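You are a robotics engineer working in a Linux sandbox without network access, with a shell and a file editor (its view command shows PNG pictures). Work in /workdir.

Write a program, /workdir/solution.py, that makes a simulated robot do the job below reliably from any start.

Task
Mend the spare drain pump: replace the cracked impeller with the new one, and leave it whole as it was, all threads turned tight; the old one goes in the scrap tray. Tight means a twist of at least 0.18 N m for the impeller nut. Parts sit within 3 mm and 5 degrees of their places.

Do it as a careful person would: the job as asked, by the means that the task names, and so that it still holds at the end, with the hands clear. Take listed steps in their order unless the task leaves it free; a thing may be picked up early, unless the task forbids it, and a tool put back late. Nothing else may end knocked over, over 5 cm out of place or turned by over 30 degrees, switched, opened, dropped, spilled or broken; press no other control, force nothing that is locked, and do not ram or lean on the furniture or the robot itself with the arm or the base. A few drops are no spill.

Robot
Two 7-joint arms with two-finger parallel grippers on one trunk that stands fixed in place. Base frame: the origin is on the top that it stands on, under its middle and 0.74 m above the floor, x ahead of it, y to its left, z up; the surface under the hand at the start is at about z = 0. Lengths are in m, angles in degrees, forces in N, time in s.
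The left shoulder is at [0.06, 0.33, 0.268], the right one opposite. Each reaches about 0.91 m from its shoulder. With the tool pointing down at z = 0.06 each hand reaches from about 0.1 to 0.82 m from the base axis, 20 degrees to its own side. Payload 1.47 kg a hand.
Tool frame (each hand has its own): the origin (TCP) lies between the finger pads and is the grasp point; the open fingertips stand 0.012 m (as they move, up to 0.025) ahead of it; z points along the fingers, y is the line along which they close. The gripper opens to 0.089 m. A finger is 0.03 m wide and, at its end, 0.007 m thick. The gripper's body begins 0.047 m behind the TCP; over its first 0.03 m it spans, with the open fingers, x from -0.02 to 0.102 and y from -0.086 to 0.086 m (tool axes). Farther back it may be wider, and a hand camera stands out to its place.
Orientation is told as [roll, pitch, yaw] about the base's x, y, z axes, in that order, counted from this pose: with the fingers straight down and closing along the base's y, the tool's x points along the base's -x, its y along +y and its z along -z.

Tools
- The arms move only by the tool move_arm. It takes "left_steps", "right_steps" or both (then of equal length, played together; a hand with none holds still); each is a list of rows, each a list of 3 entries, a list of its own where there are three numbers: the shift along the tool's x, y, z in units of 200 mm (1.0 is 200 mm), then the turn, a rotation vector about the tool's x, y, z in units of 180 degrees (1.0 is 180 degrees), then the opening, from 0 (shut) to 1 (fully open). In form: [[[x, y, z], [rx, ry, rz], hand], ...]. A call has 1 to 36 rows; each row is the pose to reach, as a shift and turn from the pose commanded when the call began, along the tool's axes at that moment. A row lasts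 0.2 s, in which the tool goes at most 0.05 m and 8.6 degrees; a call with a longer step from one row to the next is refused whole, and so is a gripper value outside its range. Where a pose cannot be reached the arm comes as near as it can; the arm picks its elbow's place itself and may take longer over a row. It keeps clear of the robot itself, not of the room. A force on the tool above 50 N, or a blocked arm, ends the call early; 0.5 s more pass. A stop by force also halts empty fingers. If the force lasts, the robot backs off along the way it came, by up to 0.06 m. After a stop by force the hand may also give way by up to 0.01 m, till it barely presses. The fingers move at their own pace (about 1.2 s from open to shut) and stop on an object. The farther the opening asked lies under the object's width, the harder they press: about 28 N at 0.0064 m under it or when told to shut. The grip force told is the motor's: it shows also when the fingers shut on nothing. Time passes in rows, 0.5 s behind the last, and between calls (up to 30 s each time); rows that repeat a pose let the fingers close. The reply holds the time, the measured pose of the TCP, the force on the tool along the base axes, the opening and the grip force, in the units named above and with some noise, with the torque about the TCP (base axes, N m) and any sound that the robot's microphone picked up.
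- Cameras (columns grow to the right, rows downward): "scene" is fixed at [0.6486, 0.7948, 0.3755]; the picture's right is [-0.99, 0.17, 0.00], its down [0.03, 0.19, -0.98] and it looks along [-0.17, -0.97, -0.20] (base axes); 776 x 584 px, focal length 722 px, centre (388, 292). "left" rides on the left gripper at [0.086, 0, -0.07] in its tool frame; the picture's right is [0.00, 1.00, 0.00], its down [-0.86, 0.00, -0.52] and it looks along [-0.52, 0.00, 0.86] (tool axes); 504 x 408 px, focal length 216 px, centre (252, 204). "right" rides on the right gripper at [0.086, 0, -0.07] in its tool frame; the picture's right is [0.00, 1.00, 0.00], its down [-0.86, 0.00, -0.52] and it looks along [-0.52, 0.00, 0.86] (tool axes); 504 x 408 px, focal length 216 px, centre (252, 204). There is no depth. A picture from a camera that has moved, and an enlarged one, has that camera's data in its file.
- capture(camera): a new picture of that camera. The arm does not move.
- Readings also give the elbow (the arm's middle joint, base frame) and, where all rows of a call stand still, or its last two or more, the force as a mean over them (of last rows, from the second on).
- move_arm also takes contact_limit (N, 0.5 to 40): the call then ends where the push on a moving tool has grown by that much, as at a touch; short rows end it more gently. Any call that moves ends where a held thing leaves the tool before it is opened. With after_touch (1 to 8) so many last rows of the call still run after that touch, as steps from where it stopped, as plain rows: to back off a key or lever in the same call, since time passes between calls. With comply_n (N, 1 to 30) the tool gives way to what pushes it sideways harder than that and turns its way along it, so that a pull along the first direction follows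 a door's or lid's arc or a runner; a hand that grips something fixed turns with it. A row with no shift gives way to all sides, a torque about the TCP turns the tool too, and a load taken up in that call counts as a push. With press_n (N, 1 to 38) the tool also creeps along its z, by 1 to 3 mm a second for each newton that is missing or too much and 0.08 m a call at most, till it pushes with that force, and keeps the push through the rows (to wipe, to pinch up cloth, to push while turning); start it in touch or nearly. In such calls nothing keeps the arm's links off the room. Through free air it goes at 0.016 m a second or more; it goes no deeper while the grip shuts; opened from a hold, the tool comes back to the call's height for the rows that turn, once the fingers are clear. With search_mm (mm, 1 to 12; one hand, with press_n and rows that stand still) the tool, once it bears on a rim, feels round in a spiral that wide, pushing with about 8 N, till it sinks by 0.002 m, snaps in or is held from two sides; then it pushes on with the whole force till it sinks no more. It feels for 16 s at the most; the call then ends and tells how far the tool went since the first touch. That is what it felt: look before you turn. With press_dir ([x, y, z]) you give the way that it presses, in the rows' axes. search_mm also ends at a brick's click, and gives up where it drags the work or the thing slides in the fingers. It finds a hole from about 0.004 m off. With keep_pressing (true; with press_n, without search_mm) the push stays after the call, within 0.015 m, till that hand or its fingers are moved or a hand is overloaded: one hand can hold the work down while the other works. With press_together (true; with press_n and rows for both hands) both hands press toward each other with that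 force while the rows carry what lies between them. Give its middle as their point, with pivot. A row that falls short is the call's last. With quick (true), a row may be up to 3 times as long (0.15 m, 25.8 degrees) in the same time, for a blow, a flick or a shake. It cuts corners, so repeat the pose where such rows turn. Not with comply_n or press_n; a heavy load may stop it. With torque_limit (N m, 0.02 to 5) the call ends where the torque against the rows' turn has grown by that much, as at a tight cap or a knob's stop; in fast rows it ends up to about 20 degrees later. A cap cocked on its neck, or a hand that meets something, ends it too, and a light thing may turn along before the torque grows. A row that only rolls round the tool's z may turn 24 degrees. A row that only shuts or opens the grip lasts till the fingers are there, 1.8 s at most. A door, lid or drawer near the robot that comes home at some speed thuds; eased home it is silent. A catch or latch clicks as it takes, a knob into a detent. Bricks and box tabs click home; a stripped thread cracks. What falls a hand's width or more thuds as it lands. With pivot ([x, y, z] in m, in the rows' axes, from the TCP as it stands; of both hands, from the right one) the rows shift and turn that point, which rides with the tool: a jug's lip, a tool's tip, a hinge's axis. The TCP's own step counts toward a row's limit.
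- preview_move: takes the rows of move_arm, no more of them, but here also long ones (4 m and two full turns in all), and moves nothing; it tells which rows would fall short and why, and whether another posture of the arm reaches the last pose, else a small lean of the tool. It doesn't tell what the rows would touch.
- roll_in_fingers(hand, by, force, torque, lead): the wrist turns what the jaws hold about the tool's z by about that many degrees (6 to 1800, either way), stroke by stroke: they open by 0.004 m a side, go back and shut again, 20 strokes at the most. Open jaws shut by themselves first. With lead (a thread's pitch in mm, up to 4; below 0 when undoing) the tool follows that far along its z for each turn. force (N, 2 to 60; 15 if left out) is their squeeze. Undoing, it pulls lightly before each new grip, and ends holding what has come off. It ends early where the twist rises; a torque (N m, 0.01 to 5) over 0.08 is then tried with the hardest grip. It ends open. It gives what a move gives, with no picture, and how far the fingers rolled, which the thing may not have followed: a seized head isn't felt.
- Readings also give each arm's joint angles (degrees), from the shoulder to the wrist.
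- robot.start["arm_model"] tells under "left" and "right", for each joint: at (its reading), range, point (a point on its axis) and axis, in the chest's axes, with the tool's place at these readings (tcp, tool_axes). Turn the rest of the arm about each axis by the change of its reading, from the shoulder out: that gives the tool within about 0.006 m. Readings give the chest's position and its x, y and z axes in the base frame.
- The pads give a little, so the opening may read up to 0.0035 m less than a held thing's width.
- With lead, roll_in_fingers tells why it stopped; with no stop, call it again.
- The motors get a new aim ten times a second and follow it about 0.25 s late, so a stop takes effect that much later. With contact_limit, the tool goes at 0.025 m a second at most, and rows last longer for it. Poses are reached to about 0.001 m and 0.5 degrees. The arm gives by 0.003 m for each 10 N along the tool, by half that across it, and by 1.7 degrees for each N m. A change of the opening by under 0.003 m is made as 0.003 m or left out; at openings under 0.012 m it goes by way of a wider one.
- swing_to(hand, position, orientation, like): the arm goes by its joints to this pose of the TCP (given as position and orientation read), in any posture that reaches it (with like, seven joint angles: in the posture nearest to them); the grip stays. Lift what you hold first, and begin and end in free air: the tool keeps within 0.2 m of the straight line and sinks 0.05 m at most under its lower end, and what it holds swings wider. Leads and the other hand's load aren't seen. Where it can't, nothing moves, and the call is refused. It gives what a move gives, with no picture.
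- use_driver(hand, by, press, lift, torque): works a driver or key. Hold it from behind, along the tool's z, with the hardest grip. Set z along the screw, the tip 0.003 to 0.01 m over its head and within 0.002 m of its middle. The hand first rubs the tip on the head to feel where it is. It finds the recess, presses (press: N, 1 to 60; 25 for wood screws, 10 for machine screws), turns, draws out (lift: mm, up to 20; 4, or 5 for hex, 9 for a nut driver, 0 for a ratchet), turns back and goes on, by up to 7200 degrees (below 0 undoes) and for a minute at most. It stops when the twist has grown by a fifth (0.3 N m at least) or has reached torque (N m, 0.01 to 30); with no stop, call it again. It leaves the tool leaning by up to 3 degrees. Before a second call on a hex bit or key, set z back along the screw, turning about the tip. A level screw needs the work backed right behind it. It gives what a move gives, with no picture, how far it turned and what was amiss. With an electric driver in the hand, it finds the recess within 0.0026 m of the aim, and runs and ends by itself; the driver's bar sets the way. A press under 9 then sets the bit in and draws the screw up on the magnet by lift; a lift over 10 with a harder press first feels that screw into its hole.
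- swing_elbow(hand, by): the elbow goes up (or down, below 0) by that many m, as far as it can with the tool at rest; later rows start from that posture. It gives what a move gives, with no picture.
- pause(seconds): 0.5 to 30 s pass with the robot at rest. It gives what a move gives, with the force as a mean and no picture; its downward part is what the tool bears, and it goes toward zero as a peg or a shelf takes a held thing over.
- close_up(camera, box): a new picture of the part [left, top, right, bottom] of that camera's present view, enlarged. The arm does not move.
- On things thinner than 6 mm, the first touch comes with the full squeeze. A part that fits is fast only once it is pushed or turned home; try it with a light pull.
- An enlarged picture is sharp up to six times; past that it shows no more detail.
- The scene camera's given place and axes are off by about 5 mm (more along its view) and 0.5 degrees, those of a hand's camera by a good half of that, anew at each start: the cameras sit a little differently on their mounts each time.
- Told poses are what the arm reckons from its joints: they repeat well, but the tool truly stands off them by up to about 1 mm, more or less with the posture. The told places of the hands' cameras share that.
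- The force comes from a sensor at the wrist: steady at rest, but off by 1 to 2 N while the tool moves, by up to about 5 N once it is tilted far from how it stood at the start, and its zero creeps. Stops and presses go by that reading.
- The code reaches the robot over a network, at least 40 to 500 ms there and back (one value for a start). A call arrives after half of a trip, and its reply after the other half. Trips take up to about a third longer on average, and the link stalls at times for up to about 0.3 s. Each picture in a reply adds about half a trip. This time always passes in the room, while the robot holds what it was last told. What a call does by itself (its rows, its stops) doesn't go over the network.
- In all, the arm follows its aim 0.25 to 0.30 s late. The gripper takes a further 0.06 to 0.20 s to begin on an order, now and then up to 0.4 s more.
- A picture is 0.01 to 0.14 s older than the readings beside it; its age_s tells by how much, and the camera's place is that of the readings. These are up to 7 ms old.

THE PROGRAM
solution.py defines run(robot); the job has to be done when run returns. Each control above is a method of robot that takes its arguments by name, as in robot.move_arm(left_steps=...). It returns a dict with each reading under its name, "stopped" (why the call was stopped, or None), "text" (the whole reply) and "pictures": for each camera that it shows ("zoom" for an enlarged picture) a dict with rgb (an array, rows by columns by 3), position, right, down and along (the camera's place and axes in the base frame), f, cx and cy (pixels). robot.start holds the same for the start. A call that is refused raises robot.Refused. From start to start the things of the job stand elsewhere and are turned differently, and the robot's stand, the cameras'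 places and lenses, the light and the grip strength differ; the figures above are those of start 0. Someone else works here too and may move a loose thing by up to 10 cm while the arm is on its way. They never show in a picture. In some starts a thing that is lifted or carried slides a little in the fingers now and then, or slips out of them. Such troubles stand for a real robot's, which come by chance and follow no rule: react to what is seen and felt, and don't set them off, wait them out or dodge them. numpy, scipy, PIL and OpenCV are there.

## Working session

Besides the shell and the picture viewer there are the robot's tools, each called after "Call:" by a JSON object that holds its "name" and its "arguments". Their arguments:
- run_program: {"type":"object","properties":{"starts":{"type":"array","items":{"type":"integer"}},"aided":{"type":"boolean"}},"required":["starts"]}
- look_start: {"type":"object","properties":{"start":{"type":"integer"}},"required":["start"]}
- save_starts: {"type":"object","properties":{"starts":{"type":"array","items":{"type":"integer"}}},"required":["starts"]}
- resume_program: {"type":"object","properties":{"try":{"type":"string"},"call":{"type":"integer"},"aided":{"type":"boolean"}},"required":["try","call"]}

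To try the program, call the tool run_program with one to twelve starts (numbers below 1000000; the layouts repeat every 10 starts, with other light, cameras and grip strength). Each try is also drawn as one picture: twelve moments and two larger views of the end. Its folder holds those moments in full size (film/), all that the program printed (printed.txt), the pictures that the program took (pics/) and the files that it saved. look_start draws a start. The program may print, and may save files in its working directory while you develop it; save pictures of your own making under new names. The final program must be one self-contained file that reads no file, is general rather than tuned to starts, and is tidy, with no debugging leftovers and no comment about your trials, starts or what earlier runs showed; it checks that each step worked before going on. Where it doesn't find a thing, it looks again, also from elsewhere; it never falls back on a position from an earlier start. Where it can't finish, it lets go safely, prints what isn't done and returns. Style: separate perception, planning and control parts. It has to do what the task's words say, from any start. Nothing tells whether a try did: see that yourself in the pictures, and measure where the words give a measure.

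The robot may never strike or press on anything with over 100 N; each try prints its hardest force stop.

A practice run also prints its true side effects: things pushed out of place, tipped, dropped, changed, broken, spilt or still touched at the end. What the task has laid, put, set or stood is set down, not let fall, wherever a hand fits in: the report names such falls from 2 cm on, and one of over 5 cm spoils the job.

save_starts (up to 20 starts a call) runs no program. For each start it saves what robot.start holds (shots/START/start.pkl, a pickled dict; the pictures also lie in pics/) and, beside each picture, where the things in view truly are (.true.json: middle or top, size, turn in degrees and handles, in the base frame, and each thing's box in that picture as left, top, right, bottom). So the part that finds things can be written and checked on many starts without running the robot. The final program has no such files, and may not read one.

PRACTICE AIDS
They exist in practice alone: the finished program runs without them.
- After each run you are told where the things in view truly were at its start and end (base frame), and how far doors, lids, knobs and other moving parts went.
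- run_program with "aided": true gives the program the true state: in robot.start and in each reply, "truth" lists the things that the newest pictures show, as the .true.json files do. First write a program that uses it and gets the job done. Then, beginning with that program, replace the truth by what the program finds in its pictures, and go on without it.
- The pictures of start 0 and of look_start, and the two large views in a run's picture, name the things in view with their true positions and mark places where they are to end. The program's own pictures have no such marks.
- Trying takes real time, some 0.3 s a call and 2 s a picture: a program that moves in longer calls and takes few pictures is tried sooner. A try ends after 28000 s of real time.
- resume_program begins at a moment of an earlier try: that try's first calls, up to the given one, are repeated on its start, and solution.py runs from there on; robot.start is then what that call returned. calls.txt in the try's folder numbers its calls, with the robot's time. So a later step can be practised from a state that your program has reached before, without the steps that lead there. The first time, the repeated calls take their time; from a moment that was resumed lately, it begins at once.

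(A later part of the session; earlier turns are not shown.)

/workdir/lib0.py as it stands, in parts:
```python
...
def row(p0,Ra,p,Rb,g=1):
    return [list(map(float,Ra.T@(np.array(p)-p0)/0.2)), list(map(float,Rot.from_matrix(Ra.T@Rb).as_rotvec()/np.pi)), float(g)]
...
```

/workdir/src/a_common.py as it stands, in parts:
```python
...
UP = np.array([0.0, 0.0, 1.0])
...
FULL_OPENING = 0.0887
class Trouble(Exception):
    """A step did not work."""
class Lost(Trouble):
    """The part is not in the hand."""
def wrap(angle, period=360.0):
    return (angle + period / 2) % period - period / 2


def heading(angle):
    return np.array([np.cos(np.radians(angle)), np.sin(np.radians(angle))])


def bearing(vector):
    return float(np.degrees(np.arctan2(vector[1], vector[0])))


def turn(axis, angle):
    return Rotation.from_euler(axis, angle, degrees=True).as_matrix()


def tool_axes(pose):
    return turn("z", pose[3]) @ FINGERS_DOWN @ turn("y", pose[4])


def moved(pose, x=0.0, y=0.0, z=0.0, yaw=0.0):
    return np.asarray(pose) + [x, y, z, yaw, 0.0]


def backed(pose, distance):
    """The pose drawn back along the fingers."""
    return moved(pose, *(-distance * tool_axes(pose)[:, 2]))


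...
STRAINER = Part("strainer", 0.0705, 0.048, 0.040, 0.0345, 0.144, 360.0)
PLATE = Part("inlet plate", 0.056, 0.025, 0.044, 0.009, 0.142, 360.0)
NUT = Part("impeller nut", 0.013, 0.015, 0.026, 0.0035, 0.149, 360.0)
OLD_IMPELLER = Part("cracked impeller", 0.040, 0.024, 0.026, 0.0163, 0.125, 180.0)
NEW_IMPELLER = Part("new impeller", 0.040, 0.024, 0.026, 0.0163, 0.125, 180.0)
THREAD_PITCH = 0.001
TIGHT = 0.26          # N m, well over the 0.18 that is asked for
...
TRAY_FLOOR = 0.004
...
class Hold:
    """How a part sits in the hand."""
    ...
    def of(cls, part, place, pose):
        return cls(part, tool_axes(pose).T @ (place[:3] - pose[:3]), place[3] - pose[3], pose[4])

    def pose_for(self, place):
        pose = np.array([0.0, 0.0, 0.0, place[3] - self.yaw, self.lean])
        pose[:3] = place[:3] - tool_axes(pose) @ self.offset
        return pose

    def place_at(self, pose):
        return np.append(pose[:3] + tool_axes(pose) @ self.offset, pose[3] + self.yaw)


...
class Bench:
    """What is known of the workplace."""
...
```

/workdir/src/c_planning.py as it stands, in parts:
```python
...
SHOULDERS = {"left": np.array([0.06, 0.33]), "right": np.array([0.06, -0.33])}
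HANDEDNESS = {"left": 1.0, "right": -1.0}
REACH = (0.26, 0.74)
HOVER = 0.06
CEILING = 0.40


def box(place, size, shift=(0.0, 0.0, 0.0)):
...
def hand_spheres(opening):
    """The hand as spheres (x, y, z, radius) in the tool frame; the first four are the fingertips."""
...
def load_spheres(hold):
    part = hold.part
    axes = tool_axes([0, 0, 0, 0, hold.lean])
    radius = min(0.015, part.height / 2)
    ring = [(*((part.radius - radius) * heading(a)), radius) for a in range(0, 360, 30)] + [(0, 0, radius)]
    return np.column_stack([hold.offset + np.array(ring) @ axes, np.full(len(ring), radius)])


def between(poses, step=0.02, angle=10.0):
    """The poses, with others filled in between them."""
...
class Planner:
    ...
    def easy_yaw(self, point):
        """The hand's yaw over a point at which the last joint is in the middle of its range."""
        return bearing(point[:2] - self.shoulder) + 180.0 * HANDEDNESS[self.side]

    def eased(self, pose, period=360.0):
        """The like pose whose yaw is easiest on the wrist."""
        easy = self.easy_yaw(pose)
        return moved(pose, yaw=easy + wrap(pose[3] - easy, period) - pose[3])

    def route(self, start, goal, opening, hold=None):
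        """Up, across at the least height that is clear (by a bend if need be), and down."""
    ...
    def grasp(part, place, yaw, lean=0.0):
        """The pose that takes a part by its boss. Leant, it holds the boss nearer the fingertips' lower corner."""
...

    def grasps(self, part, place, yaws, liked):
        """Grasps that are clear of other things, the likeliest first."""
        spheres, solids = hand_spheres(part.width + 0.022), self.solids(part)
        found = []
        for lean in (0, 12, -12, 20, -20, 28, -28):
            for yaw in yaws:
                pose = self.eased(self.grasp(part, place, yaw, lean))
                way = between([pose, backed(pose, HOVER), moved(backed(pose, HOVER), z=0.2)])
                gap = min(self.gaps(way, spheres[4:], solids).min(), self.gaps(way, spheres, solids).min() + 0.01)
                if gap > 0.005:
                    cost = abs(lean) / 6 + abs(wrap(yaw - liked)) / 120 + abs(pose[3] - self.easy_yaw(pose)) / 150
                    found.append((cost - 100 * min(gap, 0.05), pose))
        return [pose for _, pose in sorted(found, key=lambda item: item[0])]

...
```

View /workdir/pics/s.png

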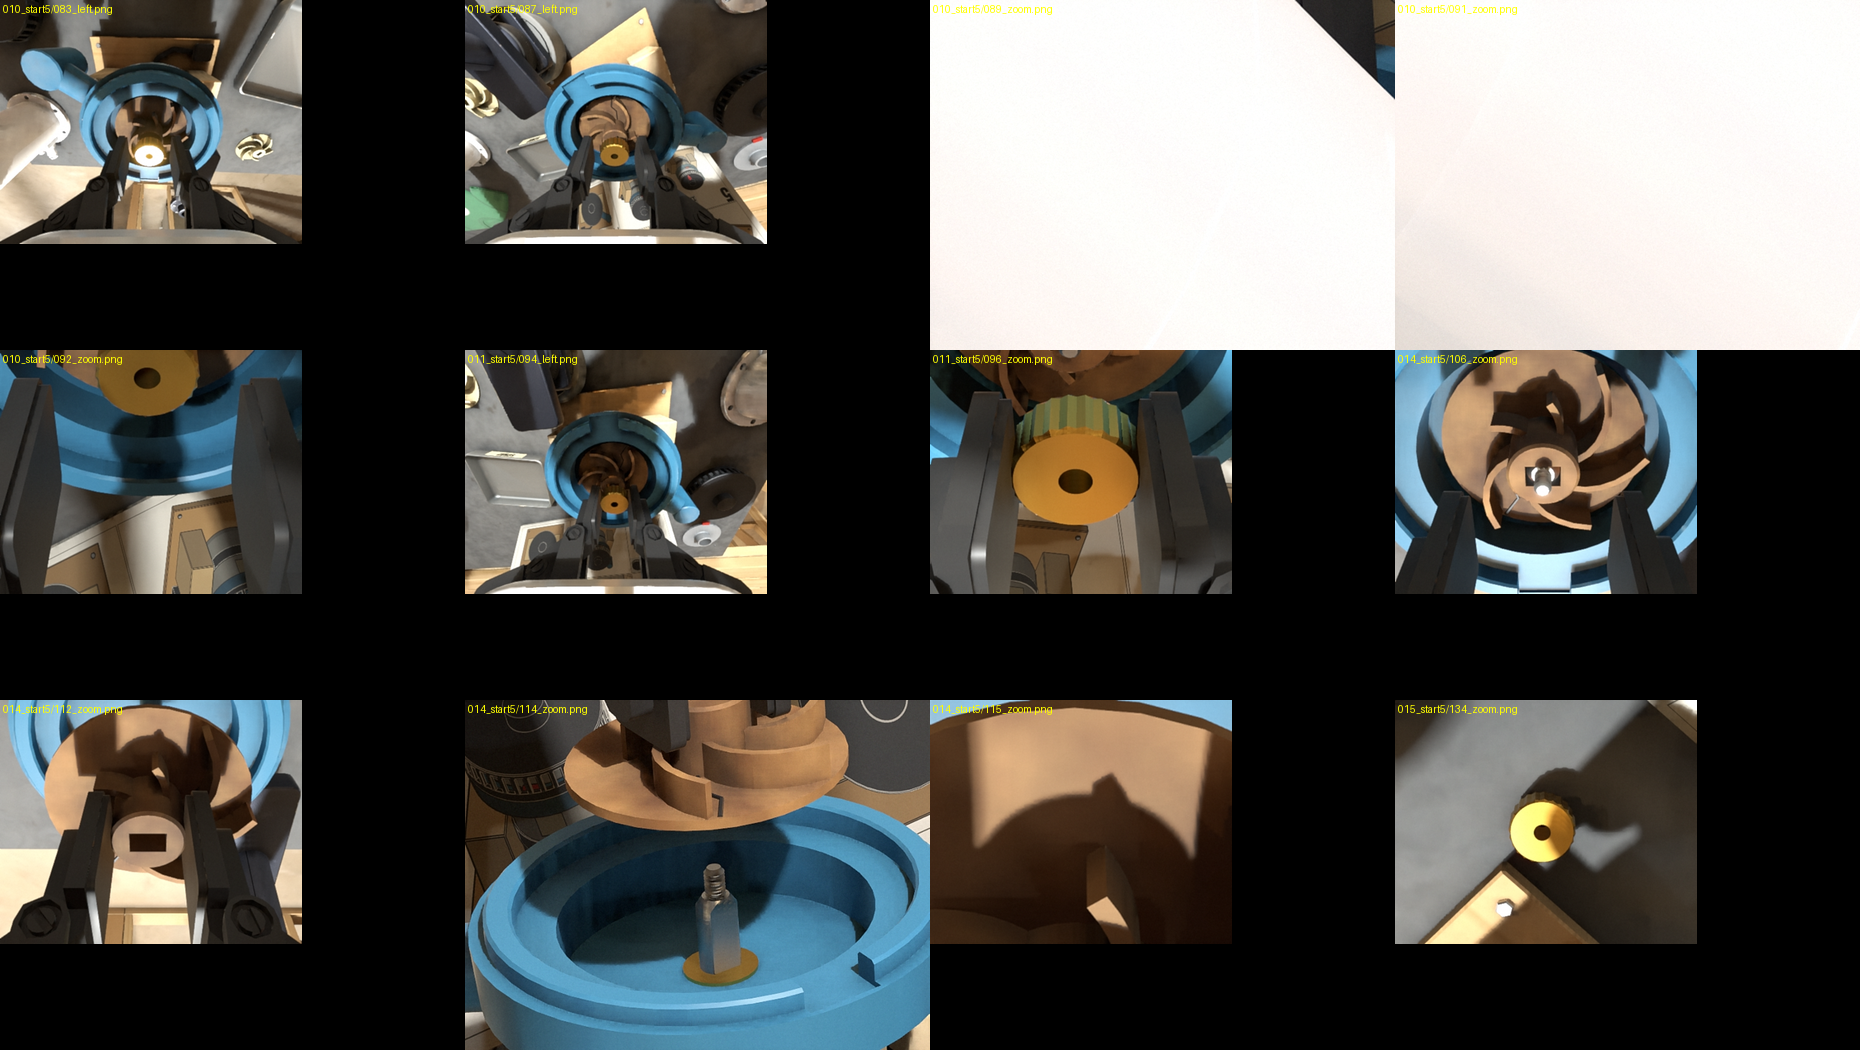

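```bash
cd /workdir; cat > src/d_control.py <<'EOF'


# ======================================================================================
# Control: one arm
# ======================================================================================

ROW_LIMIT = 36
FAST, SLOW, CREEP = 0.045, 0.004, 0.0015     # m to a row
GIVE = np.array([0.00015, 0.00015, 0.0003])  # m that the arm gives for each N


class Arm:
    """Moves an arm through poses in the base frame and keeps its latest readings."""

    def __init__(self, robot, side):
        self.robot = robot
        self.side = side
        self.reading = robot.start
        self.opening = self.width
        self.aim = self.frame()
        self.pose = np.zeros(5)
        self.pose = self.measured()

    def read(self, name):
        return np.array(self.reading[f"{self.side}_{name}"])

    @property
    def width(self):
        return float(self.read("opening"))

    @property
    def force(self):
        return self.read("wrist_force")

    @property
    def twist(self):
        return float(self.read("ft_torque")[2])

    def frame(self):
        """The tool's position and axes, as read."""
        axes = Rotation.from_euler("xyz", self.read("orientation"), degrees=True).as_matrix() @ FINGERS_DOWN
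        return self.read("position"), axes

    def measured(self):
        position, axes = self.frame()
        yaw = self.pose[3] + wrap(bearing(axes[:, 1]) - 90 - self.pose[3])
        level = tool_axes([0, 0, 0, yaw, 0])
        return np.array([*position, yaw, np.degrees(np.arctan2(axes[:, 2] @ level[:, 0], axes[:, 2] @ level[:, 2]))])

    def steps(self, stops, step=FAST, angle=None):
        """(pose, opening) for each row. A stop is a pose, or an opening; till the first pose the hand stays as it is."""
        pose, opening, steps, moving = self.pose, self.opening, [], False
        for stop in stops:
            if np.isscalar(stop):
                opening = stop
                steps.append((pose if moving else None, opening))
                continue
            change = stop - pose
            rolls = np.abs(change[:3]).max() < 1e-9 and pose[4] == stop[4] == 0
            count = int(np.ceil(max(np.linalg.norm(change[:3]) / step,
                                    np.hypot(*change[3:]) / (angle or (23.5 if rolls else 7.5)), 1)))
            steps += [(pose + change * k / count, opening) for k in range(0 if rolls and not moving else 1, count + 1)]
            pose, moving = stop, True
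        return steps

    def rows(self, steps):
        """The rows of one call: shifts and turns from the pose that the arm now aims at."""
        position, axes = self.aim
        rows, last = [], np.zeros(3)
        for pose, opening in steps:
            shift = vector = np.zeros(3)
            if pose is not None:
                shift = axes.T @ (pose[:3] - position) / 0.2
                vector = Rotation.from_matrix(axes.T @ tool_axes(pose)).as_rotvec() / np.pi
                if np.linalg.norm(vector - last) > 1:
                    vector = vector - 2 * vector / np.linalg.norm(vector)
            last = vector
            rows.append([shift.tolist(), vector.tolist(), float(np.clip(opening / FULL_OPENING, 0, 1))])
        return rows

    def calls(self, steps):
        """The steps in lots that fit one call and turn the hand by less than a whole turn."""
        lot, start = [], self.pose
        for pose, opening in steps:
            if len(lot) == ROW_LIMIT or (pose is not None and abs(pose[3] - start[3]) > 270):
                yield lot
                lot, start = [(self.pose, self.opening)], self.pose
            lot.append((pose, opening))
        yield lot

    def take_in(self, reading, steps, pressed=False):
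        """Note the reply to a call; true if all of its rows were done."""
        self.reading = reading
        done = not reading["stopped"] and "out of reach" not in reading["text"]
        position, axes = self.frame()
        steps = [(self.pose if pose is None else pose, opening) for pose, opening in steps], steps[-1][0] is not None
        steps, has_moved = steps
        if done and not pressed:
            self.pose, self.opening = steps[-1]
            aim = (self.pose[:3], tool_axes(self.pose)) if has_moved else self.aim
            share = 0.4 if np.linalg.norm(self.force) < 2.5 and abs(self.twist) < 0.06 else 0.0
            off = Rotation.from_matrix(axes @ aim[1].T).as_rotvec()
            self.aim = aim[0] + share * (position - aim[0]), Rotation.from_rotvec(share * off).as_matrix() @ aim[1]
            return True
        yaw = self.measured()[3]
        self.pose, self.opening = steps[-1] if done else min(
            steps[::-1], key=lambda step: np.linalg.norm(step[0][:3] - position) + 1e-4 * abs(wrap(step[0][3] - yaw)))
        self.aim = position - self.force * GIVE, axes
        off = np.append(self.aim[0], self.measured()[3:]) - self.pose
        self.pose = self.pose + np.where(np.abs(off) > [0.001, 0.001, 0.0, 0.5, 1.0], off, 0.0)
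        return done

    def go(self, *stops, step=FAST, angle=None, **options):
        """Go through the stops; false if something ended the move early."""
        for steps in self.calls(self.steps(stops, step, angle)):
            reading = self.robot.move_arm(**{f"{self.side}_steps": self.rows(steps)}, **options)
            if not self.take_in(reading, steps, "press_n" in options):
                return False
        return True

    def can_reach(self, poses):
        steps = [(pose, self.opening) for pose in between([self.pose, *poses], 0.2, 90.0)[1:]]
        try:
            return "every row is in reach" in self.robot.preview_move(**{f"{self.side}_steps": self.rows(steps)})["text"]
        except self.robot.Refused:
            return False

    def raise_elbow(self):
        self.reading = self.robot.swing_elbow(hand=self.side, by=0.3)

    def picture(self, point=None, radius=None):
        """The hand camera's whole view, or a close-up of the ball round a point."""
        frame = None if point is None else close_up_frame(self.measured(), point, radius)
        if frame:
            return self.robot.close_up(camera=self.side, box=frame)["pictures"]["zoom"]
        return self.robot.capture(camera=self.side)["pictures"][self.side]


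def close_up_frame(pose, point, radius):
    """The part of a hand camera's picture that holds the ball round a point, if that is worth enlarging."""
    seen = turn("y", 31.0) @ (tool_axes(pose).T @ (point[:3] - pose[:3]) - [0.086, 0.0, -0.07])
    if seen[2] < radius:
        return None
    size = np.array([504.0, 408.0])
    middle = size / 2 + 216.0 * np.array([seen[1], -seen[0]]) / seen[2]
    half = np.maximum(216.0 * radius / seen[2], 36.0) * size / size[1]
    if half[1] > 180:
        return None
    middle = np.clip(middle, half, size - half)
    return [int(v) for v in (*np.ceil(middle - half), *np.floor(middle + half))]


def go_together(robot, goals):
    """Move both arms at once, each to its own pose."""
    steps = {arm: arm.steps([goal]) for arm, goal in goals.items()}
    count = max(len(own) for own in steps.values())
    steps = {arm: (own + own[-1:] * count)[:count] for arm, own in steps.items()}
    reading = robot.move_arm(**{f"{arm.side}_steps": arm.rows(own) for arm, own in steps.items()})
    return all([arm.take_in(reading, own) for arm, own in steps.items()])
EOF
python3 - <<'EOF'
import re
s=open('/workdir/src/d_control.py').read()
s=s.replace("""        steps = [(self.pose if pose is None else pose, opening) for pose, opening in steps], steps[-1][0] is not None
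        steps, has_moved = steps
""","""        has_moved = steps[-1][0] is not None
        steps = [(self.pose if pose is None else pose, opening) for pose, opening in steps]
""")
open('/workdir/src/d_control.py','w').write(s)
EOF
cat runs/016_start5/calls.txt | tail -5; tail -12 runs/016_start5/printed.txt | cut -c1-330; cat runs/014_start5/pics/106_zoom.json; grep -h "impeller" runs/015_start5/printed.txt | head -5 | cut -c1-300
```

```text
128 394.7 s capture
129 396.2 s move_arm
130 397.7 s move_arm
131 399.1 s move_arm
132 399.2 s capture
shut 383.3 [0.1302, 0.0801, 0.1801] [-0.3, 0.0, -125.2] F [0.1, 0.4, 0.0] T [-0.11, -0.04, 0.01] o 0.0251 27.8 q [42, -47, 30, 159, 23, 66, 108]  
stroke240 386.4 [0.1297, 0.08, 0.1794] [0.0, 0.2, -5.6] F [-2.8, -2.8, 1.2] T [0.0, 0.05, 0.03] o 0.0251 27.9 q [97, -44, -21, 160, -16, 64, -97]  
open 387.9 [0.1297, 0.0801, 0.1793] [0.1, 0.2, -5.6] F [0.2, 0.6, 0.0] T [-0.1, 0.02, 0.01] o 0.0344 0.1 q [97, -44, -21, 160, -16, 64, -97]  
spin-240 390.7 [0.1305, 0.0801, 0.1788] [-0.3, 0.1, -124.9] F [0.2, 0.1, 0.1] T [-0.04, 0.02, 0.01] o 0.0344 0.1 q [43, -46, 29, 159, 23, 66, 109]  
ctr 391.6 [0.1307, 0.0802, 0.1788] [-0.2, -0.1, -125.2] F [0.1, 0.4, -0.1] T [-0.07, 0.01, 0.01] o 0.0344 0.1 q [43, -46, 29, 159, 23, 66, 109]  
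shut 393.0 [0.13, 0.0801, 0.1802] [0.2, -0.1, -125.2] F [-1.2, 1.0, 0.5] T [-0.07, 0.03, 0.0] o 0.0251 28.0 q [43, -47, 29, 159, 23, 66, 109]  
stroke240 394.7 [0.1307, 0.0799, 0.1797] [0.3, 0.1, 172.3] F [1.5, 0.7, 0.0] T [-0.29, 0.04, -0.1] o 0.0251 28.3 q [57, -43, 17, 160, 13, 62, 55] stopped in row 6 (left hand): the torque grew by the amount asked; the 
[('impeller nut', [0.13, 0.08, 0.157], -143.0, 0)]
spin5 396.2 [0.1307, 0.0798, 0.1797] [0.2, 0.1, 168.1] F [0.0, -0.1, -0.2] T [-0.09, 0.04, 0.26] o 0.0251 28.1 q [58, -43, 16, 160, 12, 62, 52]  
spin5 397.7 [0.1308, 0.0797, 0.1797] [0.2, 0.1, 163.1] F [0.6, -0.3, -0.1] T [-0.12, 0.01, 0.17] o 0.0251 28.4 q [58, -43, 15, 160, 11, 62, 47]  
spin5 399.1 [0.1306, 0.0797, 0.1797] [0.3, 0.3, 158.3] F [-0.3, 0.1, 0.3] T [-0.14, 0.05, 0.37] o 0.0257 27.2 q [60, -43, 14, 160, 11, 62, 43]  
[('impeller nut', [0.13, 0.08, 0.157], -152.0, 0)]
{"position": [0.2169, 0.0792, 0.2709], "right": [-0.0033, -1.0, -0.0035], "down": [-0.8536, 0.001, 0.5209], "along": [-0.5209, 0.0047, -0.8537], "f": 683.7, "cx": 253.6, "cy": 164.5, "age_s": 0.027}
```

```bash
cd /workdir; cat > src/e_job.py <<'EOF'


# ======================================================================================
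# Control: the job
# ======================================================================================

LOOKOUT = np.array([0.24, 0.20, 0.42])
ANY_YAW = range(0, 360, 30)
STROKE = 240.0
STUD_TOP = 0.159
THREAD_LENGTH = 0.0065
TRIES = 5


class Job:
    def __init__(self, robot):
        self.robot = robot
        self.arms = {side: Arm(robot, side) for side in SHOULDERS}
        self.bench = Bench()
        self.eyes = Eyes(self.bench)
        self.arm = self.planner = self.hold = None
        self.seats = {}

    # ---- looking

    def look(self, place=None, radius=None, arm=None):
        arm = arm or self.arm
        return self.eyes.view(arm.picture(place, radius), arm.side, arm.frame(), arm.width)

    def look_at(self, part, place):
        return self.look(place[:3] + UP * part.height / 2, 1.15 * part.radius + 0.016)

    def survey(self):
        views = []
        for yaw in (0, 90, 180, 270):
            goals = {arm: np.array([*LOOKOUT * [1, HANDEDNESS[side], 1], yaw * HANDEDNESS[side], 0])
                     for side, arm in self.arms.items()}
            go_together(self.robot, goals)
            views += [self.look(arm=arm) for arm in goals]
        self.eyes.survey(views)
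        side = min(SHOULDERS, key=lambda side: np.linalg.norm(SHOULDERS[side] - self.bench.pump[:2]))
        self.arm, self.planner = self.arms[side], Planner(self.bench, side)
        self.park(self.arms["left" if side == "right" else "right"])

    def park(self, arm):
        """Stretch the idle arm out to its side, which also turns its shoulder away from the work."""
        way = self.planner.parking(arm.side)
        arm.go(moved(arm.pose, yaw=way[0][3] - arm.pose[3]), way[0])
        arm.raise_elbow()
        arm.go(*way[1:])
        arm.raise_elbow()

    def sight_pump(self, part):
        """Look at the uppermost part from all sides: that gives the pump's axis and the camera's true place."""
        views = []
        for offset, height in ((-135, 0.07), (-45, 0.11), (45, 0.07), (135, 0.11)):
            place = self.bench.places[part]
            pose = backed(self.planner.grasp(part, place, self.planner.easy_yaw(place) + offset), height)
            self.travel(pose, FULL_OPENING)
            views.append(self.look(place[:3] + UP * 0.02, 0.095))
        self.eyes.sight_pump(part, views)

    def search(self, part):
        """Look for a part: from where the hand is, from above its last place, then all over the bench."""
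        last = self.bench.places.pop(part, None)
        for pose in [None, *self.planner.lookouts(last)]:
            if pose is not None:
                if not self.arm.can_reach(self.planner.route(self.arm.pose, pose, self.arm.opening, self.hold)):
                    continue
                self.travel(pose)
            place = self.eyes.locate(part, self.look(), last)
            if place is not None:
                self.bench.places[part] = place
                return
        raise Trouble(f"the {part.name} is nowhere to be seen")

    # ---- handling

    def travel(self, goal, opening=None):
        opening = self.arm.opening if opening is None else opening
        way = self.planner.route(self.arm.pose, goal, self.hold.part.width if self.hold else opening, self.hold)
        done = self.arm.go(way[0], *([] if opening == self.arm.opening else [opening]), *way[1:])
        self.check_grip()
        if not done:
            self.arm.go(moved(self.arm.pose, z=0.03))
            self.arm.raise_elbow()
            raise Trouble("the hand did not get through")

    def check_grip(self):
        if self.hold and self.arm.width < self.hold.part.width - 0.005:
            part, place = self.hold.part, self.hold.place_at(self.arm.pose)
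            self.hold = None
            self.bench.places[part] = place * [1, 1, 0, 1]
            self.arm.go(FULL_OPENING, moved(self.arm.pose, z=0.04))
            raise Lost(f"the {part.name} slipped from the fingers")

    def reachable(self, poses, opening):
        """The first pose that the arm can get to from above."""
        for pose in poses[:12]:
            if self.arm.can_reach(self.planner.route(self.arm.pose, backed(pose, HOVER), opening, self.hold) + [pose]):
                return pose
        raise Trouble("no pose for it is in reach")

    def approach(self, part, yaws):
        """Hover over a part and see exactly where it lies; gives the pose that takes it."""
        for _ in range(TRIES):
            if part not in self.bench.places:
                self.search(part)
            place = self.bench.places[part]
            pose = self.reachable(self.planner.grasps(part, place, yaws), FULL_OPENING)
            self.travel(backed(pose, HOVER), FULL_OPENING)
            seen = self.eyes.measure(part, self.look_at(part, place), place)
            if seen is None:
                self.search(part)
                continue
            self.bench.places[part] = seen
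            if np.linalg.norm(seen[:3] - place[:3]) < 0.01:
                return self.planner.grasp(part, seen, *pose[3:])
        raise Trouble(f"the {part.name} can't be made out")

    def grip(self, part, yaws=ANY_YAW):
        pose = self.approach(part, yaws)
        clear = self.arm.go(backed(pose, 0.04), part.width + 0.022, backed(pose, 0.024)) \
            and self.arm.go(pose, step=SLOW, contact_limit=5)
        if clear:
            self.arm.go(0.0)
        if not clear or abs(self.arm.width - part.width) > 0.003:
            self.arm.go(part.width + 0.022, backed(self.arm.pose, HOVER))
            raise Trouble(f"the fingers missed the {part.name}")
        self.hold = Hold.of(part, self.bench.places.pop(part), pose)

    def lift(self, height=0.04):
        self.arm.go(moved(self.arm.pose, z=0.016), step=SLOW) and self.arm.go(backed(self.arm.pose, height - 0.016))
        self.check_grip()

    def inspect(self):
        """See how the part sits in the fingers by now."""
        place = self.hold.place_at(self.arm.pose)
        hold = self.eyes.in_hand(self.hold, self.look_at(self.hold.part, place))
        if hold is not None:
            self.hold = hold
        return hold is not None

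    def lower(self, goal, step=SLOW, beyond=0.004):
        """Go down to a pose and a little beyond, till something is felt; gives the height that is left."""
        self.arm.go(moved(goal, z=-beyond), step=step, contact_limit=4)
        self.check_grip()
        return self.arm.pose[2] - goal[2]

    def release(self, place):
        part, self.hold = self.hold.part, None
        self.bench.places[part] = place
        self.arm.go(part.width + 0.022, backed(self.arm.pose, HOVER))

    def set_down(self, places):
        """Stand the held part at the first of the places that is in reach and bears it."""
        for _ in range(3):
            poses = [self.planner.eased(self.hold.pose_for(place)) for place in places]
            goal = self.reachable(poses, self.hold.part.width)
            place = self.hold.place_at(goal)
            self.travel(backed(goal, HOVER))
            if self.inspect():
                goal = self.hold.pose_at(place, goal[3])
            self.arm.go(backed(goal, 0.018))
            if abs(self.lower(goal, beyond=0.01)) < 0.007:
                return self.release(np.append(self.hold.place_at(self.arm.pose)[:2], place[2:]))
            self.lift(HOVER)
            places = [other for other in places if np.linalg.norm(other[:2] - place[:2]) > 0.02]
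        raise Trouble(f"there is no place for the {self.hold.part.name}")

    def set_aside(self):
        self.set_down(self.planner.spots(self.hold))

    def in_pump(self, part):
        place = self.bench.places.get(part)
        return place is not None and np.linalg.norm(place[:3] - self.seat(part)[:3]) < 0.006

    def seat(self, part):
        return self.seats.get(part, np.array([*self.bench.pump[:2], part.seat, self.bench.pump[3]]))

    def take_out(self, part):
        """Have a part in the hand, off the pump."""
        if self.hold:
            return
        seated = self.in_pump(part)
        self.grip(part, self.planner.pump_yaws(part) if seated else ANY_YAW)
        if seated:
            self.seats[part] = self.seat(part)
            self.seats[part][3] = self.hold.place_at(self.arm.pose)[3]
            if part is NUT:
                self.undo_nut()
        self.lift()

    def bring(self, part):
        """Have a part level in the hand, just over the pump; gives the pose that seats it."""
        for _ in range(TRIES):
            if not self.hold:
                self.grip(part)
                self.lift()
                self.inspect()
            if self.hold.is_square():
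                goal = self.planner.eased(self.hold.pose_for(self.seat(part)), part.period)
                self.travel(moved(goal, z=STUD_TOP + 0.02 - part.seat))
                if self.inspect() and self.hold.is_square():
                    goal = self.planner.eased(self.hold.pose_for(self.seat(part)), part.period)
                    self.arm.go(moved(goal, z=STUD_TOP + 0.008 - part.seat))
                    return goal
            self.set_aside()
        raise Trouble(f"the {part.name} won't sit square in the fingers")

    def ease_in(self, goal, slack=0.0015):
        """Lower a part to its seat, turning it to and fro or feeling round where it catches."""
        for swing in (5, 0, 10, 0, None):
            if self.lower(goal, CREEP) < slack:
                return
            here = self.arm.pose
            place = self.hold.place_at(here)
            if swing:
                turns = [self.hold.pose_for(place + [0, 0, 0, k * swing]) for k in (0, 1, -1, 0)]
                self.arm.go(*turns, angle=1.0, press_n=6, torque_limit=0.15)
            elif swing == 0:
                self.arm.go(here, here, press_n=8, search_mm=4)
            goal = moved(self.arm.pose, z=goal[2] - self.arm.pose[2])
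        self.lift()
        raise Trouble(f"the {self.hold.part.name} does not go in")

    # ---- the nut

    def regrip(self, pose):
        self.arm.go(NUT.width + 0.009, moved(pose, yaw=self.arm.pose[3] - pose[3]), pose, 0.0)
        if abs(self.arm.width - NUT.width) > 0.003:
            self.check_grip()

    def undo_nut(self):
        pose = self.arm.pose
        for _ in range(18):
            slack = self.arm.force[2]
            self.arm.go(moved(pose, z=0.0027), moved(pose, z=0.0027, yaw=STROKE))
            if slack - self.arm.force[2] < 2.5 and self.arm.go(moved(self.arm.pose, z=0.006), step=CREEP, contact_limit=5):
                return
            pose = moved(pose, z=THREAD_PITCH * STROKE / 360)
            self.regrip(pose)
        self.release(self.seat(NUT))
        raise Trouble("the nut does not come off")

    def run_down_nut(self):
        """Turn the nut down the stud, stroke by stroke, till it bears."""
        start = self.planner.grasp(NUT, self.seat(NUT), self.planner.easy_yaw(self.bench.pump) + STROKE / 2)
        height = self.arm.pose[2] - self.hold.pose_for(self.seat(NUT))[2]
        self.arm.go(moved(self.arm.pose, yaw=-STROKE / 2), press_n=4, torque_limit=0.1)
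        for _ in range(16):
            height = self.arm.pose[2] - self.hold.pose_for(self.seat(NUT))[2]
            self.regrip(moved(start, z=height))
            self.hold = Hold.of(NUT, self.seat(NUT), start)
            if not self.arm.go(moved(self.arm.pose, yaw=-STROKE), press_n=4, torque_limit=0.1):
                self.check_grip()
                return
        raise Trouble("the nut does not take the thread")

    def tighten_nut(self):
        for _ in range(20):
            self.arm.go(*[moved(self.arm.pose, yaw=-3)] * 3, angle=1.5)
            if self.arm.twist > TIGHT:
                return
        raise Trouble("the nut does not get tight")

    # ---- the steps

    def sight_strainer(self):
        self.sight_pump(STRAINER)

    def strainer_off(self):
        self.take_out(STRAINER)
        self.set_aside()
        self.bench.places[PLATE] = self.seat(PLATE)

    def sight_plate(self):
        self.sight_pump(PLATE)

    def plate_off(self):
        self.take_out(PLATE)
        self.set_aside()
        self.bench.places[NUT] = self.seat(NUT)

    def nut_off(self):
        self.take_out(NUT)
        self.set_aside()
        self.bench.places[OLD_IMPELLER] = self.seat(OLD_IMPELLER)

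    def scrap_impeller(self):
        self.take_out(OLD_IMPELLER)
        self.inspect()
        self.seats[NEW_IMPELLER] = self.seats[OLD_IMPELLER]
        self.travel(self.planner.tray_lookout(self.hold))
        self.eyes.find_tray(self.look())
        self.set_down(self.planner.tray_spots(self.hold))

    def fit(self, part):
        self.ease_in(self.bring(part))
        self.release(self.seat(part))
        self.eyes.measure(part, self.look_at(part, self.seat(part)), self.seat(part))

    def fit_impeller(self):
        self.fit(NEW_IMPELLER)

    def fit_nut(self):
        goal = self.bring(NUT)
        self.ease_in(moved(goal, z=THREAD_LENGTH))
        self.run_down_nut()
        self.tighten_nut()
        self.release(self.seat(NUT))
        self.eyes.measure(NUT, self.look_at(NUT, self.seat(NUT)), self.seat(NUT))

    def fit_plate(self):
        self.fit(PLATE)

    def fit_strainer(self):
        goal = self.bring(STRAINER)
        self.lower(goal, CREEP)
        for push in (10, 20, 30, 38):
            self.arm.go(*[self.arm.pose] * 6, press_n=push)
        self.arm.go(moved(self.arm.pose, z=0.002), step=CREEP)
        self.release(self.seat(STRAINER))
        self.eyes.measure(STRAINER, self.look_at(STRAINER, self.seat(STRAINER)), self.seat(STRAINER))

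    def withdraw(self):
        """Put down whatever is still held, and take the hand up out of the way."""
        if self.hold:
            self.set_aside()
        if self.arm:
            self.arm.go(moved(self.arm.pose, z=max(CEILING - self.arm.pose[2], 0)), FULL_OPENING)

    def steps(self):
        return [("find the things", self.survey),
                ("find the pump's axis", self.sight_strainer),
                ("take off the strainer", self.strainer_off),
                ("find the plate's tab", self.sight_plate),
                ("take off the inlet plate", self.plate_off),
                ("take off the nut", self.nut_off),
                ("put the cracked impeller in the scrap tray", self.scrap_impeller),
                ("fit the new impeller", self.fit_impeller),
                ("tighten the nut", self.fit_nut),
                ("put back the inlet plate", self.fit_plate),
                ("put back the strainer", self.fit_strainer)]

    def attempt(self, step):
        """Try a step till it works; false if it won't."""
        for _ in range(TRIES):
            try:
                step()
                return True
            except (Trouble, self.robot.Refused) as trouble:
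                print(f"Trouble: {trouble}.")
        return False


def run(robot):
    job = Job(robot)
    steps = job.steps()
    while steps and job.attempt(steps[0][1]):
        steps.pop(0)
    job.attempt(job.withdraw)
    print("Not done: " + "; ".join(name for name, _ in steps) + "." if steps else "The pump is mended.")
EOF
python3 - <<'EOF'
s=open('/workdir/src/a_common.py').read()
s=s.replace('''    def place_at(self, pose):''','''    def pose_at(self, point, yaw):
        return self.pose_for(np.append(point[:3], yaw + self.yaw))

    def is_square(self):
        """Whether it is level, and near the middle of the fingers."""
        return abs(self.lean) < 3.0 and abs(self.offset[0]) < 0.006

    def place_at(self, pose):''')
open('/workdir/src/a_common.py','w').write(s)

s=open('/workdir/src/c_planning.py').read()
a=s.index('    def grasps(self')
s=s[:a]+'''    def pump_yaws(self, part):
        """Yaws at which to take a part out of the pump. The nut needs room to be turned."""
        easy = self.easy_yaw(self.bench.pump)
        return [easy - STROKE / 2] if part is NUT else [self.bench.pump[3] + k for k in range(0, 360, 90)]

    def grasps(self, part, place, yaws):
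        """Grasps that are clear of other things, the likeliest first."""
        spheres, solids = hand_spheres(part.width + 0.022), self.solids(part)
        found = []
        for lean in (0, 12, -12, 20, -20, 28, -28):
            for yaw in yaws:
                pose = self.eased(self.grasp(part, place, yaw, lean))
                way = between([pose, backed(pose, HOVER), moved(backed(pose, HOVER), z=0.2)])
                gap = min(self.gaps(way, spheres[4:], solids).min(), self.gaps(way, spheres, solids).min() + 0.01)
                if gap > 0.005:
                    cost = abs(lean) / 6 + abs(pose[3] - self.easy_yaw(pose)) / 150 - 100 * min(gap, 0.05)
                    if part is PLATE:
                        cost += abs(wrap(yaw + 180 - place[3])) / 100
                    found.append((cost, pose))
        return [pose for _, pose in sorted(found, key=lambda item: item[0])]

    def clearances(self, hold, poses):
        """How far hand and load keep off other things on the way down to each pose."""
        solids = self.solids(hold.part)
        shapes = hand_spheres(hold.part.width + 0.022), load_spheres(hold)
        return np.min([self.gaps(poses + [0, 0, z, 0, 0], spheres, solids)
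                       for spheres in shapes for z in (0, 0.06, 0.12, 0.18)], axis=0)

    def spots(self, hold):
        """Places on the bare top for a held part, the likeliest first."""
        part, room = hold.part, self.bench.room
        distance = np.linalg.norm(room[:, :2] - self.shoulder, axis=1)
        room = room[(room[:, 2] > part.radius + 0.012) & (distance > REACH[0]) & (distance < REACH[1])]
        options = []
        for offset in (0, 60, -60, 120, -120) if len(room) else ():
            poses = np.array([hold.pose_at([x, y, 0.0], self.easy_yaw(np.array([x, y])) + offset) for x, y, _ in room])
            gaps = np.minimum(self.clearances(hold, poses), room[:, 2] - part.radius + 0.01)
            costs = np.linalg.norm(room[:, :2] - self.bench.pump[:2], axis=1) - 12 * np.minimum(gaps, 0.04)
            options += [(cost + abs(offset) / 3000, pose) for cost, gap, pose in zip(costs, gaps, poses) if gap > 0.012]
        chosen = []
        for _, pose in sorted(options, key=lambda option: option[0]):
            if len(chosen) < 12 and all(np.linalg.norm(pose[:2] - other[:2]) > 0.04 for other in chosen):
                chosen.append(pose)
        return [hold.place_at(pose) for pose in chosen]

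    def tray_spots(self, hold):
        """The middle of the scrap tray, for several yaws of the hand, the likeliest first."""
        middle = self.bench.tray[:3] + UP * TRAY_FLOOR
        offsets = np.arange(-150, 151, 30)
        poses = np.array([hold.pose_at(middle, self.easy_yaw(middle) + offset) for offset in offsets])
        gaps = np.min([self.gaps(poses + [0, 0, z, 0, 0], hand_spheres(hold.part.width + 0.022), self.solids(hold.part))
                       for z in (0, 0.06, 0.12, 0.18)], axis=0)
        order = np.argsort(np.abs(offsets) / 150 - 100 * np.minimum(gaps, 0.04))
        return [hold.place_at(poses[k]) for k in order if gaps[k] > 0.004]

    def tray_lookout(self, hold):
        return moved(self.eased(hold.pose_for(self.tray_spots(hold)[0])), z=0.20)

    def lookouts(self, point):
        """High poses to look from: round a point, if there is one, then all over the bench."""
        points = [] if point is None else [(point[:2], 0.30)]
        points += [(self.bench.pump[:2], 0.38)] + [(np.array([0.34, y]), 0.40) for y in (0.2, -0.15)]
        spheres, solids = hand_spheres(FULL_OPENING), self.solids()
        poses = [np.array([*xy, z, self.easy_yaw(xy) + offset, 0.0]) for xy, z in points for offset in (0, 120, -120)]
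        return [pose for pose in poses if self.gaps([pose], spheres, solids)[0] > 0.02]

    @staticmethod
    def parking(side):
        sign = HANDEDNESS[side]
        return [np.array([*SHOULDERS[side] + 0.58 * heading(sign * a), 0.44, sign * (a + 90), 0.0]) for a in (0, 20, 40, 60)]
'''
s=s.replace("CEILING = 0.40\n","CEILING = 0.40\nSTROKE = 240.0\n")
open('/workdir/src/c_planning.py','w').write(s)
s=open('/workdir/src/e_job.py').read()
s=s.replace("STROKE = 240.0\n","")
open('/workdir/src/e_job.py','w').write(s)
EOF
cat > dev_log.py <<'EOF'


# ---------------------------------------------------------------- development only
import pickle as _pickle, time as _time, sys as _sys
np.set_printoptions(precision=4, suppress=True, linewidth=200)


class Logged:
    def __init__(s, robot):
        s._r = robot; s.start = robot.start; s.Refused = robot.Refused; s.n = 0; s.truth = robot.start.get('truth'); s.time = 0

    def __getattr__(s, name):
        f = getattr(s._r, name)
        def call(**kw):
            fr = _sys._getframe(1); who = []
            while fr and len(who) < 3:
                if fr.f_code.co_name not in ('go', 'attempt', 'run', '_run', '<listcomp>', 'picture', 'look', 'look_at', 'wrapped', '<module>'): who.append(fr.f_code.co_name)
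                fr = fr.f_back
            who = '<'.join(who[:3])
            try:
                r = f(**kw)
            except s.Refused as e:
                print('   REFUSED', name, who, str(e)[:200]); raise
            s.n += 1
            if r.get('pictures'):
                s.truth = r.get('truth')
                for p in r['pictures'].values(): p['truth'] = r.get('truth'); p['n'] = s.n
                return r
            if name == 'preview_move':
                if 'every row' not in r['text']: print(f'{s.n:3d} preview', r['text'][:230].replace('\n', ' '))
                return r
            hands = [kw['hand']] if 'hand' in kw else [h for h in ('left', 'right') if h + '_steps' in kw]
            extra = [l[:150] for l in r['text'].split('\n') if not l.startswith(('left_', 'right_', 'chest', 'time_s', 'stopped in', 'stops so', 'truth')) and 'joints allow' not in l]
            opts = {k: v for k, v in kw.items() if not k.endswith('_steps') and k != 'hand'}
            for h in hands:
                print(f"{s.n:3d} {r.get('time_s')} {h[0]} {who}", len(kw.get(h + '_steps', [])), *[f'{k[:7]}={v}' for k, v in opts.items()],
                      'p', *r[h + '_position'], 'o', *r[h + '_orientation'], 'F', *r[h + '_wrist_force'], 'Tz', r[h + '_ft_torque'][2], 'w', r[h + '_opening'],
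                      'q', *[round(a) for a in r[h + '_joint angles']], 'ez', round(r[h + '_elbow'][2], 2), '|', (r['stopped'] or '')[:110], *extra)
            s.time = r.get('time_s')
            return r
        return call


_VIEWS = []
_plain_run = run
_plain_attempt = Job.attempt


def _attempt(self, step):
    print(f'=== {step.__name__} call {self.robot.n} t {self.robot.time}')
    return _plain_attempt(self, step)


Job.attempt = _attempt


def run(robot):
    try:
        _plain_run(Logged(robot))
    finally:
        _pickle.dump(_VIEWS, open('views.pkl', 'wb'))
EOF
cat > dev_truth.py <<'EOF'


NAMES = {STRAINER: 'pump strainer', PLATE: 'inlet plate', NUT: 'impeller nut', OLD_IMPELLER: 'cracked impeller', NEW_IMPELLER: 'new impeller'}


class Eyes:
    def __init__(s, bench): s.bench = bench

    def view(s, picture, side, frame, opening):
        v = dict(picture); v.update(side=side, frame=frame, opening=opening)
        rec = {k: x for k, x in v.items() if k != 'rgb'}; rec['asked'] = []
        v['rec'] = rec; _VIEWS.append(rec)
        return v

    def thing(s, name, views):
        for v in views:
            for t in v['truth'] or []:
                if t['name'] == name: return t

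    def place(s, part, views):
        t = s.thing(NAMES[part], views)
        if t is None: return None
        p = np.array([*t['centre'][:2], t['centre'][2] - part.height / 2, t['yaw'] - 90.0])
        if part is PLATE: p[:2] -= 0.0045 * heading(p[3])
        if abs(p[2]) < 0.0012: p[2] = 0
        print('      truth', part.name, t['centre'], t['yaw'], 'tilt', t['tilt'], t['foot_top_z'])
        return p

    def survey(s, views):
        for v in views: v['rec']['asked'].append(('survey',))
        b = s.bench
        b.places[STRAINER] = s.place(STRAINER, views)
        b.pump = b.places[STRAINER] * [1, 1, 0, 1]
        b.places[NEW_IMPELLER] = s.place(NEW_IMPELLER, views)
        s.find_tray(*views)
        t = s.thing('drain pump leaflet', views)
        yaw = t['yaw'] - 90.0
        if heading(yaw) @ (b.pump[:2] - t['centre'][:2]) < 0: yaw += 180
        b.leaflet = np.array([*t['centre'][:2], 0, yaw])
        x0, x1, y0, y1 = (-0.095, 0.647, -0.476, 0.42) if b.pump[0] > 0.3 else (-0.095, 0.607, -0.42, b.pump[1] + 0.34)
        X, Y = [a.ravel() for a in np.meshgrid(np.arange(x0, x1, 0.015), np.arange(y0, y1, 0.015))]
        b.room = np.column_stack([X, Y, np.min([X - x0, x1 - X, Y - y0, y1 - Y], axis=0)])
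        print('      bench', b.pump, b.tray, b.leaflet)

    def find_tray(s, *views):
        views[0]['rec']['asked'].append(('tray',))
        t = s.thing('scrap tray inside', views)
        if t: s.bench.tray = np.array([*t['top'][:2], 0, t['yaw'] - 90.0])
        print('      tray', t)

    def sight_pump(s, part, views):
        for v in views: v['rec']['asked'].append(('sight', part.name))
        p = s.place(part, views)
        s.bench.places[part] = np.array([*s.bench.pump[:2], part.seat, p[3]])
        if part is PLATE: s.bench.pump[3] = p[3]

    def locate(s, part, view, last):
        view['rec']['asked'].append(('locate', part.name, last))
        return s.place(part, [view])

    def measure(s, part, view, guess):
        view['rec']['asked'].append(('measure', part.name, guess))
        return s.place(part, [view])

    def in_hand(s, hold, view):
        view['rec']['asked'].append(('in_hand', hold.part.name, hold.offset, hold.yaw, hold.lean))
        p = s.place(hold.part, [view])
        if p is None: return None
        pos, axes = view['frame']
        yaw = bearing(axes[:, 1]) - 90
        new = Hold(hold.part, axes.T @ (p[:3] - pos), hold.yaw + wrap(p[3] - yaw - hold.yaw), hold.lean)
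        print('      hold', new.offset, round(new.yaw, 1), 'change', new.offset - hold.offset, round(new.yaw - hold.yaw, 1))
        return new
EOF
cat > build.sh <<'EOF'
#!/bin/bash
# build.sh truth|log|final
cd /workdir
case $1 in
truth) cat src/a_common.py src/c_planning.py src/d_control.py src/e_job.py dev_log.py dev_truth.py > solution.py;;
log) cat src/a_common.py src/b_perception.py src/c_planning.py src/d_control.py src/e_job.py dev_log.py dev_eyes.py > solution.py;;
final) cat src/a_common.py src/b_perception.py src/c_planning.py src/d_control.py src/e_job.py > solution.py;;
esac
python3 -m pyflakes solution.py 2>/dev/null; python3 -c "import solution"; wc -l solution.py
EOF
chmod +x build.sh; ./build.sh truth
```

```text
1007 solution.py
```

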